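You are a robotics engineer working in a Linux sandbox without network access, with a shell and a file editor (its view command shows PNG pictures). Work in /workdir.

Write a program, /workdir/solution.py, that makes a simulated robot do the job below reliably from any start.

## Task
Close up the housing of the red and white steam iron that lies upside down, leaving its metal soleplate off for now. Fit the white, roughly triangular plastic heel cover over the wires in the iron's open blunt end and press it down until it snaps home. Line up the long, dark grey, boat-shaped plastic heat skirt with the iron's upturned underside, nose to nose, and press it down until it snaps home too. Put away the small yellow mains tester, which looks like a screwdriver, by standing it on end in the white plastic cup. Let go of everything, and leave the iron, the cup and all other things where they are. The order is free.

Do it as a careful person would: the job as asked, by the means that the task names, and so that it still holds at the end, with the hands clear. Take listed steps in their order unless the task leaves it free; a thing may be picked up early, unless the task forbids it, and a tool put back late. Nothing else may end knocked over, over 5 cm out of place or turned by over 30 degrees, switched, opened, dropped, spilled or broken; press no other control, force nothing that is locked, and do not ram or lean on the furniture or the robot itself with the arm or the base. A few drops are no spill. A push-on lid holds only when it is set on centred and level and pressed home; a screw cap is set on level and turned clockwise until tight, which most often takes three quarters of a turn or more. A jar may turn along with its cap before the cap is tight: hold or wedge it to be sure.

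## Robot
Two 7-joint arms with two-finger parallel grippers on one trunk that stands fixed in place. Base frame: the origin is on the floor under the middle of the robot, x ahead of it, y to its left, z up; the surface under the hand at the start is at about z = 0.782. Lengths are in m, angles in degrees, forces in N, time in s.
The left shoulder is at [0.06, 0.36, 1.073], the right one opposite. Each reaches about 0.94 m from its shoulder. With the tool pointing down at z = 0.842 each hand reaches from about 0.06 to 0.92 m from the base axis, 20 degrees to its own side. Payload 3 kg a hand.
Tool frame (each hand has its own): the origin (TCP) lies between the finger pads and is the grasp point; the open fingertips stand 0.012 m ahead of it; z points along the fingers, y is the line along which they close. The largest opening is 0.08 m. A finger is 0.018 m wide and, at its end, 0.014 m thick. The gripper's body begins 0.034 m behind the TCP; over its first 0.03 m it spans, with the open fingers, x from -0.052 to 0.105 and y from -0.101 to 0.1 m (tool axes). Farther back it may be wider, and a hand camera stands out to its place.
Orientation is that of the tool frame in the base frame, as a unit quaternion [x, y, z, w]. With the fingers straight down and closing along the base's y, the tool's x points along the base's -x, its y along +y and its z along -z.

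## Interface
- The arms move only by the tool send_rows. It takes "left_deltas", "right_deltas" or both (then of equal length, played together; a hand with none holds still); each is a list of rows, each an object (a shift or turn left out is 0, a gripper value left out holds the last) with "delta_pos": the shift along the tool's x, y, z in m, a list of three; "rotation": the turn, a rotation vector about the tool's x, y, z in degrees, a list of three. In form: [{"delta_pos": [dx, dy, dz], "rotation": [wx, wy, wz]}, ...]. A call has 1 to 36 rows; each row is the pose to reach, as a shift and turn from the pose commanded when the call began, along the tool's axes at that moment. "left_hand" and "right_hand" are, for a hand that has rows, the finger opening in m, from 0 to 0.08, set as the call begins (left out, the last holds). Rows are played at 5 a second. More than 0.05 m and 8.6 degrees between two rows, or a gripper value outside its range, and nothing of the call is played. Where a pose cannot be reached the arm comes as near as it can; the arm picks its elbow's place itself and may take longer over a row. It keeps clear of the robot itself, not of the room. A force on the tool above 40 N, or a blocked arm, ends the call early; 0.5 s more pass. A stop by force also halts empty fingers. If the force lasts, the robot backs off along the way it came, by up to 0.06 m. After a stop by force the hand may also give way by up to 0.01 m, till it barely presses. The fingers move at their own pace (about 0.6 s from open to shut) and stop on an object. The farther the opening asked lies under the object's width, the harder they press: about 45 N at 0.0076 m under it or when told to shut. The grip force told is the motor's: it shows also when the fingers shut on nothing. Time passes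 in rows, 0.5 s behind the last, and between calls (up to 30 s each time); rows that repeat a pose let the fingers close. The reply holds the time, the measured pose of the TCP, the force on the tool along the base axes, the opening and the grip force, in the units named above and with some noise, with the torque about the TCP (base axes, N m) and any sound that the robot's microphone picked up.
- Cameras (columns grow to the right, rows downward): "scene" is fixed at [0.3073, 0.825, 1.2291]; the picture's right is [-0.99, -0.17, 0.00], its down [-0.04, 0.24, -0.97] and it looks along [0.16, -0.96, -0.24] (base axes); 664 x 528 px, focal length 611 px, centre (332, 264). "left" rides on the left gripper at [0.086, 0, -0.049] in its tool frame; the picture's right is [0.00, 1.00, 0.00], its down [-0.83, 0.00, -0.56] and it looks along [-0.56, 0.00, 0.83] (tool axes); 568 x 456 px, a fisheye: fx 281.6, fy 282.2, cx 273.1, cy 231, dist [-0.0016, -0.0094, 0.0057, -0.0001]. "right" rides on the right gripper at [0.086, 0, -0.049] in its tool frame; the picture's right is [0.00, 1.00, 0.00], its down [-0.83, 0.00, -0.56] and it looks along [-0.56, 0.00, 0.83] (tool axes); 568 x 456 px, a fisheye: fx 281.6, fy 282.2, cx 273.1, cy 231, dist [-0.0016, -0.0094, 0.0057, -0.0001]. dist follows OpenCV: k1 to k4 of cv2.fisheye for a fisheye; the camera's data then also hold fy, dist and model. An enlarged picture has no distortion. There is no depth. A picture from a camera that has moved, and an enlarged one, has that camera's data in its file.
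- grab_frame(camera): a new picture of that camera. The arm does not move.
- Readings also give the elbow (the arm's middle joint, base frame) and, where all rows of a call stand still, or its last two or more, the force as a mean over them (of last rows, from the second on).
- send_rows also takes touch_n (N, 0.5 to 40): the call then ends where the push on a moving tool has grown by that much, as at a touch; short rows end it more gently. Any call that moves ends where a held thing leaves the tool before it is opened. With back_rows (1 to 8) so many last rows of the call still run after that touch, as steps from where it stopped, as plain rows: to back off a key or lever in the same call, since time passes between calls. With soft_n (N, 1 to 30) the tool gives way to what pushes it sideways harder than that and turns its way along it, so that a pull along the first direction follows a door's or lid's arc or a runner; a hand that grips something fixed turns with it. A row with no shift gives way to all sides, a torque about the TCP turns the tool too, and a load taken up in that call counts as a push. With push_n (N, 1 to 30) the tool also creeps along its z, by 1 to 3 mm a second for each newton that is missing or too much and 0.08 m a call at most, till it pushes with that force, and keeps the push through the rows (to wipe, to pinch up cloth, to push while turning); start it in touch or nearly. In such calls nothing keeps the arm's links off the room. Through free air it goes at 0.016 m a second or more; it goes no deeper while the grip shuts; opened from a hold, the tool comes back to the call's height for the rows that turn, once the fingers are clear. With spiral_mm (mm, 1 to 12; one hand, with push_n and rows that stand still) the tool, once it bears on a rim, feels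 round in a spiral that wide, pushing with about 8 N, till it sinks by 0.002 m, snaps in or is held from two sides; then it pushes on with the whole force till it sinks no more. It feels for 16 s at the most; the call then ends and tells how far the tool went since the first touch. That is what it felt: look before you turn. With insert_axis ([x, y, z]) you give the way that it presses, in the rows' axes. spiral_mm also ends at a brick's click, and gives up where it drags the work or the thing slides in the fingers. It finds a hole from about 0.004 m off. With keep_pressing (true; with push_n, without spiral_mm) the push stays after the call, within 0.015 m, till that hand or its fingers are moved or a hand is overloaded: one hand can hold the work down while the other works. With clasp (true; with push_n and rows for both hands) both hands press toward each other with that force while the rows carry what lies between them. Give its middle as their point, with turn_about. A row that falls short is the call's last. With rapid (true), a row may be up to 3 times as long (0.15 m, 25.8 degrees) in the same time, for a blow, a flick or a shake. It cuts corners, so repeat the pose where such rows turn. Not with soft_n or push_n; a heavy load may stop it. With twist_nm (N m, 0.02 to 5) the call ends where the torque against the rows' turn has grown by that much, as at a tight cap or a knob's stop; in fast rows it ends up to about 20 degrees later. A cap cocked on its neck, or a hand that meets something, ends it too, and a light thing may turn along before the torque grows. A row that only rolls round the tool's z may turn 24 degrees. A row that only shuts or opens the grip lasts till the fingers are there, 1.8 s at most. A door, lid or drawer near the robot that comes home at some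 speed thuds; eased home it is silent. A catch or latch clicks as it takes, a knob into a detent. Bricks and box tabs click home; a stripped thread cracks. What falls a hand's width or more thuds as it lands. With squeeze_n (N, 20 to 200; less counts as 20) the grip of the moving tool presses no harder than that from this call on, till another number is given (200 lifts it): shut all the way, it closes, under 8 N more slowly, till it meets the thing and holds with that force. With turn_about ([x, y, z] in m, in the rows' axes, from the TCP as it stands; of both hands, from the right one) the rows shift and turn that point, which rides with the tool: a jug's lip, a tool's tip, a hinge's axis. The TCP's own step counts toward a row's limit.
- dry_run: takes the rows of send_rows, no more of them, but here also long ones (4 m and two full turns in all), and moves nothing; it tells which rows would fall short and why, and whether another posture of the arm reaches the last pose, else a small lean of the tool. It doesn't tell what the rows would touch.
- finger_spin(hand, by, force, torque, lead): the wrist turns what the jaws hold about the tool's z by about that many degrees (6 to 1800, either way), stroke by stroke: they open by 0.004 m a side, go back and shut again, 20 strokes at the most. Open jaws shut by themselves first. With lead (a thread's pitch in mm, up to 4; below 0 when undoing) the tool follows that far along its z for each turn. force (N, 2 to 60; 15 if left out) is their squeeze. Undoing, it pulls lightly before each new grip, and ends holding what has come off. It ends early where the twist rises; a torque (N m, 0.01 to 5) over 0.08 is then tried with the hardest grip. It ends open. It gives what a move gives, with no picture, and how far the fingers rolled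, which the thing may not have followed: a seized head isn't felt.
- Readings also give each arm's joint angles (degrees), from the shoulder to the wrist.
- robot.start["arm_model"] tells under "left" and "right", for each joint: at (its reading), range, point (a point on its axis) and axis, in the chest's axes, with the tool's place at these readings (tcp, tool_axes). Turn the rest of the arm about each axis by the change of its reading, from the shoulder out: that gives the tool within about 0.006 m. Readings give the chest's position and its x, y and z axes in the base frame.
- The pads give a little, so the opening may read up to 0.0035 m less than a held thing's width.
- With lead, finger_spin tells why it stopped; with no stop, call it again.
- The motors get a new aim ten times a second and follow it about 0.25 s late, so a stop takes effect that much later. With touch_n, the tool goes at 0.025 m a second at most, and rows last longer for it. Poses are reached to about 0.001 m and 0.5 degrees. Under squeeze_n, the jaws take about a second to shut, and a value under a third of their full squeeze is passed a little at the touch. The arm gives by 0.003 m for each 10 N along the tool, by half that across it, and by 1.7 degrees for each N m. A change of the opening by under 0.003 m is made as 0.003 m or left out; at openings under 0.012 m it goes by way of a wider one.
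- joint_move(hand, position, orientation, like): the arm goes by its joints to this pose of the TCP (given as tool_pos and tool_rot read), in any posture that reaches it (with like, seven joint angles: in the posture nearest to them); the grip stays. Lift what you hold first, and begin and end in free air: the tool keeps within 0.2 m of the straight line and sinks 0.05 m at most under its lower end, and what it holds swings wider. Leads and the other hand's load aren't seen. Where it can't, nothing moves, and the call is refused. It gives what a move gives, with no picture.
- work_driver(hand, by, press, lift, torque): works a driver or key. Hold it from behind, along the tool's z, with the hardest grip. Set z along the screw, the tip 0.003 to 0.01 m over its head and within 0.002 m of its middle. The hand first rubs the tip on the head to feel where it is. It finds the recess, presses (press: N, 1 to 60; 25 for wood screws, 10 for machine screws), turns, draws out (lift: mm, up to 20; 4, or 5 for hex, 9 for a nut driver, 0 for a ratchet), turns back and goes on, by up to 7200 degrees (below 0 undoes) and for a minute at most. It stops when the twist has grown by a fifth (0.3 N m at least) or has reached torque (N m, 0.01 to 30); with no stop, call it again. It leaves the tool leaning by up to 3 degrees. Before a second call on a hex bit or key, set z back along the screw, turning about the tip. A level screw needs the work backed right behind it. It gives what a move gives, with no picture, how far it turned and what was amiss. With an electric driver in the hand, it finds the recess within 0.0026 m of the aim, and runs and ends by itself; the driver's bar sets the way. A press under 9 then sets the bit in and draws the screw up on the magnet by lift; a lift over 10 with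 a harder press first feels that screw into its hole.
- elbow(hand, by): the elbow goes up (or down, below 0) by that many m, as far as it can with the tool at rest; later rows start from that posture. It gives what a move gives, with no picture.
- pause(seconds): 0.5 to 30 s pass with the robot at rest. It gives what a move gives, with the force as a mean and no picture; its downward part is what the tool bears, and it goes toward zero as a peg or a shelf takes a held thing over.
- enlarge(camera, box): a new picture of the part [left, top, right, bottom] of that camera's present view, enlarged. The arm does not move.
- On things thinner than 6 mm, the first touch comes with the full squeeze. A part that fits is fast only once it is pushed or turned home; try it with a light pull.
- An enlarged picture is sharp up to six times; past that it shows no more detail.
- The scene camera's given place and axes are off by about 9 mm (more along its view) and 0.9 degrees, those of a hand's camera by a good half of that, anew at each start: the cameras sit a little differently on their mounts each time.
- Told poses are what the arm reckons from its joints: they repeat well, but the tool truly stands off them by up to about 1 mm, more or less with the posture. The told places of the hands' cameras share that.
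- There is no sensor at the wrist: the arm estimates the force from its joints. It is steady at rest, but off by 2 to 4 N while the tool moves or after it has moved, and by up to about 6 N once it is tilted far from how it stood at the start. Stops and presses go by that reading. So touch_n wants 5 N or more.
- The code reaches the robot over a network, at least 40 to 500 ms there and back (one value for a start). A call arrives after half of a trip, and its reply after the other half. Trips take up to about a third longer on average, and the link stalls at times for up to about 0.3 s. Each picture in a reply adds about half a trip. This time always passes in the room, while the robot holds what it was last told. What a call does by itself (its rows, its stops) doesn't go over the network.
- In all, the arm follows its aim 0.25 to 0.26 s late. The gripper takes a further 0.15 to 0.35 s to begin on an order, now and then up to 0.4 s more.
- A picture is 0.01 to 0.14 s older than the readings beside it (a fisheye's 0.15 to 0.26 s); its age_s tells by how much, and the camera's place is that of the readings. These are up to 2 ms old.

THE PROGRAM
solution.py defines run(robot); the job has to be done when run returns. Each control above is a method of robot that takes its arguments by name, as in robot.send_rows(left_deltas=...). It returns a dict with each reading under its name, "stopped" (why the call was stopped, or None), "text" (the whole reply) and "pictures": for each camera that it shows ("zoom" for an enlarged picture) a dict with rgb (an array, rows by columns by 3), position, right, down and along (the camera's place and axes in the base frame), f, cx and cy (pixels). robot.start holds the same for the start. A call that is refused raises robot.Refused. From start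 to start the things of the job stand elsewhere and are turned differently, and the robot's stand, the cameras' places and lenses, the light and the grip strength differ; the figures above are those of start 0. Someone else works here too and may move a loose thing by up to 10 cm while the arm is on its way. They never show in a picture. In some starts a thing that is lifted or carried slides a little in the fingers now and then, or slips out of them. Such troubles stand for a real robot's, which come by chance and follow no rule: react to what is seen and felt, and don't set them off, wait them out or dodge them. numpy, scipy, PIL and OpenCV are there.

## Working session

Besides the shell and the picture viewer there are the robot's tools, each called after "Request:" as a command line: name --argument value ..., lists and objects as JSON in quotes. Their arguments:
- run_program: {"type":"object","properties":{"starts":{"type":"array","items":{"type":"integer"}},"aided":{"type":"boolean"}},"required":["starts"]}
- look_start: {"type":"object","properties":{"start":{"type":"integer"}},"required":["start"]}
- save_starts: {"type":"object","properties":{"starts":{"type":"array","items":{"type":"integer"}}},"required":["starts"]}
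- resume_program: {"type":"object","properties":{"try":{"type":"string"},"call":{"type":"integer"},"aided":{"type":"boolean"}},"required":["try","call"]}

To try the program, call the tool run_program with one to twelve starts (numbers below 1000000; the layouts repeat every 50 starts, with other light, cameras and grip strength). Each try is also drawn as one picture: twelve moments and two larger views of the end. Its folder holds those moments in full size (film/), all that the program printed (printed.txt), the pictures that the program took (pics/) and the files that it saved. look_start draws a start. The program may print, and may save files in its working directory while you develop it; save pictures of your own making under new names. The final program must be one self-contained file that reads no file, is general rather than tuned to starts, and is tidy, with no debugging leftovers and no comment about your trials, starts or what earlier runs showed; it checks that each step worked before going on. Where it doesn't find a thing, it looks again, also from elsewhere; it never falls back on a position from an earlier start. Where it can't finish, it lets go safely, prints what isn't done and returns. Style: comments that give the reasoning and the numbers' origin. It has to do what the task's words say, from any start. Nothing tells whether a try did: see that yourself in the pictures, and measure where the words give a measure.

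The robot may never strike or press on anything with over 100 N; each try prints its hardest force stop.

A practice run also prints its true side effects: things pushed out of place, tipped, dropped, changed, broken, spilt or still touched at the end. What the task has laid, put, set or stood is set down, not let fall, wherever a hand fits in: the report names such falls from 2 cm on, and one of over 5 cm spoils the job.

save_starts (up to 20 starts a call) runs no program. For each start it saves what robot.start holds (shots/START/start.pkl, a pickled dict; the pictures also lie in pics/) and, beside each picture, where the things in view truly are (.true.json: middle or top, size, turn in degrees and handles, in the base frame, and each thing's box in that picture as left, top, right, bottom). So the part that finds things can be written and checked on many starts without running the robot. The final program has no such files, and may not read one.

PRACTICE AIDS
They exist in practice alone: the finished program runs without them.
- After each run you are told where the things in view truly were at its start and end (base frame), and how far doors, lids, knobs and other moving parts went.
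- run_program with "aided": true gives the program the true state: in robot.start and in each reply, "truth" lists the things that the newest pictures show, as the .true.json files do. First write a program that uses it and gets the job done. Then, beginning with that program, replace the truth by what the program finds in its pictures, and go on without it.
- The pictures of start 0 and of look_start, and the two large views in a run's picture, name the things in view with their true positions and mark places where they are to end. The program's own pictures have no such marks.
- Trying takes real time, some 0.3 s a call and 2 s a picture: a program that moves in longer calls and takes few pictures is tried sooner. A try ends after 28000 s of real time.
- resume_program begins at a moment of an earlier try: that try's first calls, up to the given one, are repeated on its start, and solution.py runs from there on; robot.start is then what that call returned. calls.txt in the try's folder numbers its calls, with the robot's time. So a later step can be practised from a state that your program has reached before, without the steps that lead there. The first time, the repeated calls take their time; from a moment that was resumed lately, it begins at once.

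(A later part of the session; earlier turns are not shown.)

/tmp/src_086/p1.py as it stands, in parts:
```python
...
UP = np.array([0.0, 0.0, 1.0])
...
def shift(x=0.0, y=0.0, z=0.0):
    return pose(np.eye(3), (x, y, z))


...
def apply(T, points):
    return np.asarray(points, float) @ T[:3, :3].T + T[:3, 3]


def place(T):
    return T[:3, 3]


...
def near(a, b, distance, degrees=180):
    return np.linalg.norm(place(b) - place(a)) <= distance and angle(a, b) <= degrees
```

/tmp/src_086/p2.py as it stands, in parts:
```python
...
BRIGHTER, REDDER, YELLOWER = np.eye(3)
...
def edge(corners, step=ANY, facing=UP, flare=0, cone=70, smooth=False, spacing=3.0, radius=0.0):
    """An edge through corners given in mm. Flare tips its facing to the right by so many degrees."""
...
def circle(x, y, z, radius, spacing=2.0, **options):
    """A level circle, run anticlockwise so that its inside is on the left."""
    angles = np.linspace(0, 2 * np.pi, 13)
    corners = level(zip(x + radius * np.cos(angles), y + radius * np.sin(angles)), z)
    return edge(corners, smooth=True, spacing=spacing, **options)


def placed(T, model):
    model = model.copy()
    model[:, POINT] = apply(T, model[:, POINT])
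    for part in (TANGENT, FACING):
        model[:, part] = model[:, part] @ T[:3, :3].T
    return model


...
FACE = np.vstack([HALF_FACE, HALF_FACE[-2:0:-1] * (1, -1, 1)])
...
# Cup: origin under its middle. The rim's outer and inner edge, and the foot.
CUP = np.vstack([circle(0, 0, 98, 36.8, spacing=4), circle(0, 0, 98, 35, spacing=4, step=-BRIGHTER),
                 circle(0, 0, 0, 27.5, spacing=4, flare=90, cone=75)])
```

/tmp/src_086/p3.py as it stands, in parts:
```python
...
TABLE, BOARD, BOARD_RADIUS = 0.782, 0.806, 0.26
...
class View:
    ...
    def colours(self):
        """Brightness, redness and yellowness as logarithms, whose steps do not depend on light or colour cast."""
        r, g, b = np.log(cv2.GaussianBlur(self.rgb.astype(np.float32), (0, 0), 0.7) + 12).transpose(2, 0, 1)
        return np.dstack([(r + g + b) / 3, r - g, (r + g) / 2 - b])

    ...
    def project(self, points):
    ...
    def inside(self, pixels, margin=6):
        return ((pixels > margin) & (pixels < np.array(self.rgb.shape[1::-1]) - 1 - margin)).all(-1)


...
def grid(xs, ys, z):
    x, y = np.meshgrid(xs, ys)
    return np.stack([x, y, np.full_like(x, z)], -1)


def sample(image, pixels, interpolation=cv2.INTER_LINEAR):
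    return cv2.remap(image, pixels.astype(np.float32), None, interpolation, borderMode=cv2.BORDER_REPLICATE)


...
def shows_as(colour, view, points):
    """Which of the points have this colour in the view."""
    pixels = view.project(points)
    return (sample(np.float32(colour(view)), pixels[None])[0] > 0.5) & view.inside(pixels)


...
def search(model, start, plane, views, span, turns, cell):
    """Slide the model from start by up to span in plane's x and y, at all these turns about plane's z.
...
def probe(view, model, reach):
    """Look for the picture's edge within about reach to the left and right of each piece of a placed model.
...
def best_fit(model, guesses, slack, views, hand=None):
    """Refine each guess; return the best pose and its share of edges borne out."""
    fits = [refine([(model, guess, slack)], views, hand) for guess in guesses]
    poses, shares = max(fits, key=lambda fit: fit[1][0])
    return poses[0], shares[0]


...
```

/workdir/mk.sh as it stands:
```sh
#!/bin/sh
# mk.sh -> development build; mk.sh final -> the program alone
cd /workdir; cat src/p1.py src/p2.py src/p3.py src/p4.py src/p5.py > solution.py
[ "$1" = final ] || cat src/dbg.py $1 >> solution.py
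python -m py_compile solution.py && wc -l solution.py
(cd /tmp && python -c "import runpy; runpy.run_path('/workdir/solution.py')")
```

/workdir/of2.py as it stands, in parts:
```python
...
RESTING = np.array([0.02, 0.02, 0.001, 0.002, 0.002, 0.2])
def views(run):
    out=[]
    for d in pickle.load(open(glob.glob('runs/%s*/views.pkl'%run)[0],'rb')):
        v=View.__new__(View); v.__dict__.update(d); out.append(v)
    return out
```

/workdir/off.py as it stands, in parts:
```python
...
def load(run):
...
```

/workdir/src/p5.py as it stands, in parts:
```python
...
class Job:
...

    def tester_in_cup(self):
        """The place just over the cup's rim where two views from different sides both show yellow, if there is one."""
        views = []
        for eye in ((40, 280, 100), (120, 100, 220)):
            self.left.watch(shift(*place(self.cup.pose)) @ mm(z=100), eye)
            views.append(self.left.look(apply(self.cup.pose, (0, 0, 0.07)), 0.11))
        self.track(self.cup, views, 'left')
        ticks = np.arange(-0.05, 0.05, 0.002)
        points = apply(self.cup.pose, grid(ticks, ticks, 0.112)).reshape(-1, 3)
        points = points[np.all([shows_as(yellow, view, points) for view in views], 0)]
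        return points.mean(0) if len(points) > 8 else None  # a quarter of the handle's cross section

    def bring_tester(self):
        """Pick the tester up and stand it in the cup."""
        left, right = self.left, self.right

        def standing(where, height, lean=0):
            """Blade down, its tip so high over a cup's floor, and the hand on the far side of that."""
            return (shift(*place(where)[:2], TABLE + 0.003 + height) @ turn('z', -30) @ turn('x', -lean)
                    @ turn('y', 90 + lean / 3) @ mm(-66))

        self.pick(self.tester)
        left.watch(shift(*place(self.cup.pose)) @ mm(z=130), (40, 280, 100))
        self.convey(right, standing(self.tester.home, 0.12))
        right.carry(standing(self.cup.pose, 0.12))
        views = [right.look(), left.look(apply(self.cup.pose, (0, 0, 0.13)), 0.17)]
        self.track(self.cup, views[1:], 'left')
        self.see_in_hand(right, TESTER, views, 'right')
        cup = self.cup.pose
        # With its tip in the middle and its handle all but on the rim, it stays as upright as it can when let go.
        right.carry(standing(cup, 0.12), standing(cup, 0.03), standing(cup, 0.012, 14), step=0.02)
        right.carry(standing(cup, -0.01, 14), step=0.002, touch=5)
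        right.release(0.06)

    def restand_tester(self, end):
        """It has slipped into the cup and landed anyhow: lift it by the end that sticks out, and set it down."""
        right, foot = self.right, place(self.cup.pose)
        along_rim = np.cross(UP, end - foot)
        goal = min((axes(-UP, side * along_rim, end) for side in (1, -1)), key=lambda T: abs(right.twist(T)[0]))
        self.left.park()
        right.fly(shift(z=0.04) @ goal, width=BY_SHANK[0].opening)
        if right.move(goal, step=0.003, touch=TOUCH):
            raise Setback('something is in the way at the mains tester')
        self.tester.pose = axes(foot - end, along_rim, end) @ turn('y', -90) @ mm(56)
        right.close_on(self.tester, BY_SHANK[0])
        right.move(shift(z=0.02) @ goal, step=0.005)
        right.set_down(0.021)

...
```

View /tmp/o.png

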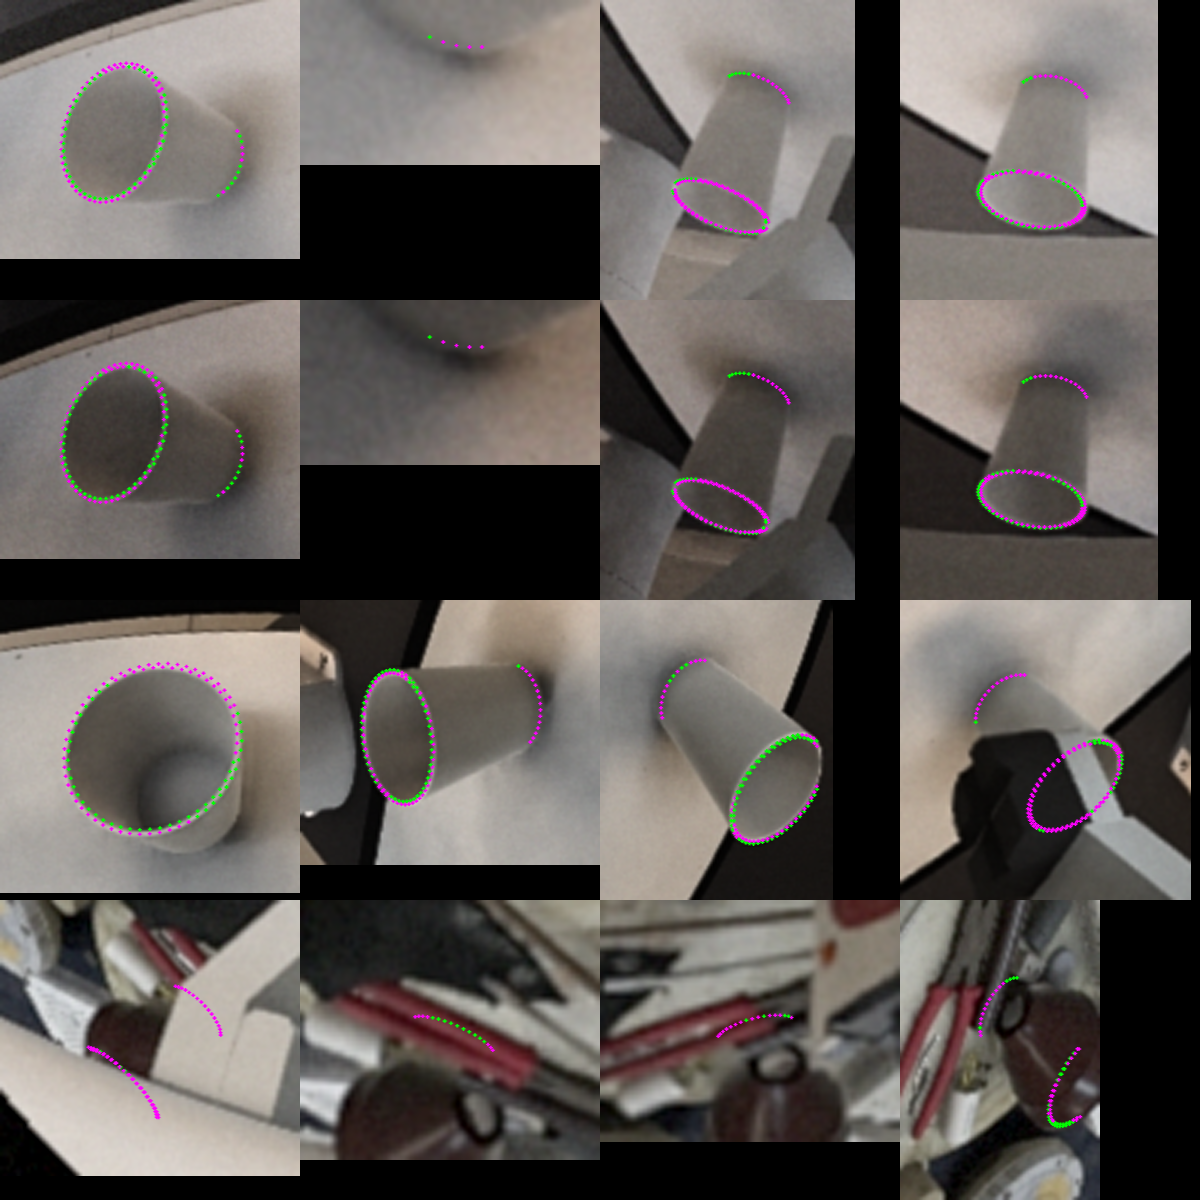

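```bash
cd /workdir; nproc; cat > /tmp/t16.py <<'EOF'
exec(open('of2.py').read())
import pickle,multiprocessing as mp
cv2.setNumThreads(1)
np.set_printoptions(suppress=True,precision=2,linewidth=200)
SIDES=np.vstack([edge([(0,0,0),(0,0,98)],cone=180,radius=(s*27.5,s*36.8),spacing=3) for s in (1,-1)])
C2=np.vstack([CUP,SIDES]); C3=np.vstack([circle(0, 0, 98, 36, spacing=4), circle(0, 0, 0, 27.5, spacing=4, flare=90, cone=75),SIDES])
core=np.outer(np.linspace(0.01,0.09,9),UP)
def job(r):
    VV=views(r); V=VV[:12]; st=pickle.load(open('runs/%s/state.pkl'%r,'rb')); H=st[max(st)]['things']['cup']['home']
    out=[]
    gs=[g for (x,y) in [(x, y) for y in (0, -0.36, 0.36) for x in (0.44, 0.86)] for g in search(CUP,shift(x,y,TABLE),shift(x,y,TABLE),V,0.22,[0],0.004)]
    gs=[g for g in gs if not near(g,H,0.03)]
    for M in (CUP,C2,C3):
        out+= [best_fit(M,[H],RESTING,V)[1],best_fit(M,gs,RESTING,V)[1]]
    pl=lambda T:[shows_as(pale,v,apply(T,core)).mean() for v in V]
    g2=[g for g in gs if max(pl(g))>0.6]
    out+=[max(pl(H)),best_fit(CUP,g2,RESTING,V)[1] if g2 else 0]
    Z=[v for v in VV if v.tag in('bring_tester','stand_tester') and v.hand=='left'][-1:]
    out+=[best_fit(M,[H],RESTING,Z,'left')[1] for M in (CUP,C2,C3)]
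    Z=[v for v in VV if v.tag=='tester_in_cup'][-2:]
    out+=[best_fit(M,[H],RESTING,Z,'left')[1] for M in (CUP,C2,C3)]
    return out
R=[r[5:] for r in sorted(glob.glob('runs/086*')+glob.glob('runs/087*'))]
with mp.Pool(4) as p: A=np.array(p.map(job,R))
print('true/false x3 models | pale true, false after pale | zoom x3 | in cup x3')
print(A.min(0)); print(np.median(A,0)); print(A.max(0))
EOF
OMP_NUM_THREADS=1 timeout 570 python /tmp/t16.py
```

```text
2
true/false x3 models | pale true, false after pale | zoom x3 | in cup x3
[0.38 0.23 0.46 0.26 0.54 0.3  1.   0.23 0.48 0.49 0.58 0.53 0.45 0.44]
[0.44 0.26 0.51 0.3  0.6  0.34 1.   0.26 0.58 0.59 0.76 0.62 0.51 0.48]
[0.53 0.34 0.6  0.37 0.7  0.41 1.   0.31 0.71 0.66 0.8  0.71 0.56 0.55]
```

```bash
cd /workdir; cat > /tmp/t17.py <<'EOF'
exec(open('of2.py').read())
import pickle
np.set_printoptions(suppress=True,precision=2,linewidth=200)
core=np.outer(np.linspace(0.01,0.09,9),UP)
for r in [r[5:] for r in sorted(glob.glob('runs/078*')+glob.glob('runs/086*')+glob.glob('runs/087*'))]:
    VV=views(r); st=pickle.load(open('runs/%s/state.pkl'%r,'rb')); H=st[max(st)]['things']['cup']['home']
    Z=[v for v in VV if v.tag in('bring_tester','stand_tester') and v.hand=='left'][-1:]+[v for v in VV if v.tag=='tester_in_cup'][-2:]
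    v=Z[0]; c=sample(v.colours,v.project(apply(H,core))[None])[0].mean(0); c[0]-=np.percentile(v.colours[...,0],97)
    print(r[-3:],np.array([shows_as(pale,v,apply(H,core)).mean() for v in Z]),c,end=' | ')
EOF
python /tmp/t17.py
```

```text
102 [1.   0.89 0.78] [-0.58  0.06  0.09] | 103 [1.   0.89 0.89] [-0.6   0.06  0.11] | 105 [1.   0.89 0.89] [-0.65  0.03  0.06] | 106 [1.   0.89 0.78] [-0.54  0.05  0.11] | 108 [1.   0.89 0.78] [-0.55  0.03  0.09] | 109 [1.   0.89 0.89] [-0.55  0.07  0.11] | 111 [1.   0.89 0.78] [-0.58  0.04  0.1 ] | 112 [1.   0.89 0.89] [-0.59  0.    0.04] | 114 [1.   1.   0.33] [-0.59  0.    0.03] | 115 [1.   1.   0.44] [-0.56  0.05  0.1 ] | 116 [1.   1.   0.44] [-0.6   0.05  0.09] | 117 [0.89 1.   0.33] [-0.66  0.03  0.06] | 119 [1.   1.   0.33] [-0.57  0.06  0.1 ] | 120 [1.   1.   0.44] [-0.62  0.03  0.08] | 121 [1.   1.   0.44] [-0.57  0.02  0.07] | 123 [1.   1.   0.44] [-0.59  0.04  0.08] | 124 [0.67 1.   0.33] [-0.54  0.12  0.16] | 126 [1.   1.   0.33] [-0.6   0.04  0.06] | 127 [1.   1.   0.33] [-0.57  0.06  0.12] | 128 [1.   1.   0.44] [-0.58  0.02  0.07] | 129 [1.   1.   0.33] [-0.62 -0.    0.06] | 130 [1.   1.   0.33] [-0.56  0.04  0.07] | 131 [0.89 1.   0.44] [-0.63 -0.    0.01] | 132 [1.   1.   0.33] [-0.57  0.08  0.14] | 133 [1.   1.   0.44] [-0.62  0.03  0.06] | 134 [1.   1.   0.33] [-0.57  0.01  0.07] | 135 [1.   1.   0.33] [-0.61  0.05  0.09] | 136 [1.   1.   0.33] [-0.59  0.07  0.1 ] | 137 [1.   1.   0.33] [-0.6   0.07  0.1 ] | 138 [1.   1.   0.44] [-0.57  0.05  0.12] | 
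```

```bash
cd /workdir; cat > /tmp/t18.py <<'EOF'
exec(open('of2.py').read())
import pickle
np.set_printoptions(suppress=True,precision=2,linewidth=220)
core=np.vstack([0.4 * FACE, 0.75 * FACE]); A=[]
for r in [r[5:] for r in sorted(glob.glob('runs/078*')+glob.glob('runs/086*')+glob.glob('runs/087*'))]:
    VV=views(r); st=pickle.load(open('runs/%s/state.pkl'%r,'rb')); th=st[max(st)]['things']; H=th['cover']['home']; Tt=th['tester']['home']
    row=[]
    for hand in ('left','right'):
        V=[v for v in VV[:12] if v.hand==hand and v.inside(v.project(apply(H,core))).all()]
        c=np.median([np.median(sample(v.colours,v.project(apply(H,core))[None])[0],0) for v in V],0)
        B=[v for v in VV[:12] if v.hand==hand and v.inside(v.project(place(th['housing']['home'])+(-.2,.08,-.06)))]
        b=np.median([np.median(sample(v.colours,v.project(grid(np.linspace(-.23,-.19,5),np.linspace(.04,.12,5),-.06).reshape(-1,3)+place(th['housing']['home']))[None])[0],0) for v in B],0)
        tc=np.outer(np.linspace(-0.06, 0.035, 20), (1, 0, 0))
        y=max(np.percentile(sample(v.colours,v.project(apply(Tt,tc))[None])[0][:,2],40) for v in VV[:12] if v.hand==hand and v.inside(v.project(apply(Tt,tc))).all())
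        A.append([c[1],c[2],np.hypot(c[1],c[2]),b[1],b[2],np.hypot(b[1],b[2]),y])
A=np.array(A); print('cover r,y,|.|  board r,y,|.|  tester y')
for p in (0,5,50,95,100): print(p,np.percentile(A,p,0))
EOF
python /tmp/t18.py
```

```text
cover r,y,|.|  board r,y,|.|  tester y
0 [-0.05 -0.03  0.02 -0.01  0.1   0.1   0.85]
5 [-0.03 -0.01  0.02  0.01  0.13  0.13  1.07]
50 [0.02 0.06 0.06 0.07 0.2  0.21 1.23]
95 [0.05 0.12 0.14 0.11 0.27 0.29 1.39]
100 [0.08 0.14 0.15 0.12 0.29 0.31 1.44]
```

```bash
cd /workdir; cat > /tmp/t19.py <<'EOF'
exec(open('of2.py').read())
import pickle
np.set_printoptions(suppress=True,precision=2,linewidth=220)
def sides(a,b): return np.vstack([edge([(0,0,5),(0,0,93)],cone=180,radius=(s*a,s*b),spacing=4) for s in (1,-1)])
foot=circle(0, 0, 0, 27.5, spacing=4, flare=90, cone=75)
D=[]
for r in [r[5:] for r in sorted(glob.glob('runs/086*')+glob.glob('runs/087*'))]:
    VV=views(r); st=pickle.load(open('runs/%s/state.pkl'%r,'rb')); H=st[max(st)]['things']['cup']['home']
    D.append((H,[v for v in VV if v.tag in('bring_tester','stand_tester') and v.hand=='left'][-1:],[v for v in VV if v.tag=='tester_in_cup'][-2:]))
# measured offsets
for name,M in (('outer',circle(0,0,98,36.8,spacing=4)),('inner',circle(0,0,98,35,spacing=4,step=-BRIGHTER)),('foot',foot),('sides',sides(28,36.3))):
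    for k in range(3):
        o=[];w=[]
        for H,a,b in D:
            T=best_fit(CUP,[H],RESTING,(a+b)[k:k+1],'left')[0]; h=probe((a+b)[k],placed(T,M),0.001)
            if name=='sides': n=len(h[2])//2; o.append([np.median(h[2][:n//2]-h[2][n:n+n//2])*500,np.median(h[2][n//2:n]-h[2][n+n//2:])*500,np.mean(h[3])])
            else: o.append([np.median(h[2])*1000,np.mean(np.exp(-.5*(h[2]/h[4])**2)),np.mean(h[3])])
        print(name,k,np.median(o,0))
for name,M in (('now',CUP),('now+s',np.vstack([CUP,sides(28.3,36.8)])),('one',np.vstack([circle(0,0,98,36.3,spacing=4),foot])),('one+s',np.vstack([circle(0,0,98,36.3,spacing=4),foot,sides(28.3,36.8)]))):
    A=np.array([[best_fit(M,[H],RESTING,z,'left')[1] for z in (a,b)] for H,a,b in D]); print(name,A.min(0),np.median(A,0))
EOF
python /tmp/t19.py
```

```text
outer 0 [0.23 0.57 0.94]
outer 1 [-0.04  0.83  0.99]
outer 2 [0.27 0.49 0.92]
inner 0 [0.04 0.86 0.96]
inner 1 [0.21 0.82 1.  ]
inner 2 [-0.1   0.92  0.98]
foot 0 [-1.35  0.36  0.87]
foot 1 [-0.52  0.16  0.69]
foot 2 [-1.56  0.    1.  ]
sides 0 [0.67 0.76 0.87]
sides 1 [1.01 0.91 0.86]
sides 2 [0.03 0.2  0.62]
now [0.48 0.53] [0.58 0.62]
now+s [0.53 0.45] [0.62 0.57]
one [0.62 0.5 ] [0.74 0.6 ]
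one+s [0.67 0.46] [0.76 0.58]
```

```bash
cd /workdir; python - <<'EOF'
s=open('/tmp/t19.py').read()
s=s[:s.index('# measured offsets')]+'''
F=lambda r,z=0: circle(0, 0, z, r, spacing=4, flare=90, cone=75)
two=lambda a,b: np.vstack([circle(0, 0, 98, a, spacing=4), circle(0, 0, 98, b, spacing=4, step=-BRIGHTER)])
V12=[views(r[5:])[:12] for r in sorted(glob.glob('runs/086*'))]
for name,M in (('now',CUP),('foot28.7',np.vstack([two(36.8,35),F(28.7)])),('36.6 foot28.7',np.vstack([two(36.6,35),F(28.7)])),('foot29.2',np.vstack([two(36.6,35),F(29.2)])),
   ('one',np.vstack([circle(0,0,98,36.3,spacing=4),F(28.7)])),('two+s',np.vstack([two(36.6,35),F(28.7),sides(29.2,37)])),('inner+s',np.vstack([circle(0, 0, 98, 35, spacing=4, step=-BRIGHTER),F(28.7),sides(29.2,37)]))):
    A=np.array([[best_fit(M,[H],RESTING,z,'left')[1] for z in (a,b)] for H,a,b in D]); S=np.array([best_fit(M,[d[0]],RESTING,v)[1] for d,v in zip(D,V12)]); print(name,A.min(0),np.median(A,0),S.min().round(2),np.median(S).round(2))
'''
open('/tmp/t19.py','w').write(s)
EOF
python /tmp/t19.py
```

```text
now [0.48 0.53] [0.58 0.62] 0.39 0.42
foot28.7 [0.54 0.58] [0.63 0.66] 0.4 0.43
36.6 foot28.7 [0.55 0.57] [0.64 0.65] 0.4 0.43
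foot29.2 [0.56 0.58] [0.64 0.69] 0.4 0.43
one [0.66 0.54] [0.78 0.67] 0.45 0.51
two+s [0.56 0.52] [0.66 0.63] 0.44 0.48
inner+s [0.66 0.58] [0.73 0.69] 0.44 0.56
```

```bash
cd /workdir; python - <<'EOF'
s=open('src/p2.py').read()
s=s.replace("circle(0, 0, 98, 36.8, spacing=4)","circle(0, 0, 98, 36.6, spacing=4)").replace("circle(0, 0, 0, 27.5, spacing=4","circle(0, 0, 0, 29, spacing=4")
open('src/p2.py','w').write(s)
EOF
./mk.sh
```

```text
1479 solution.py
```

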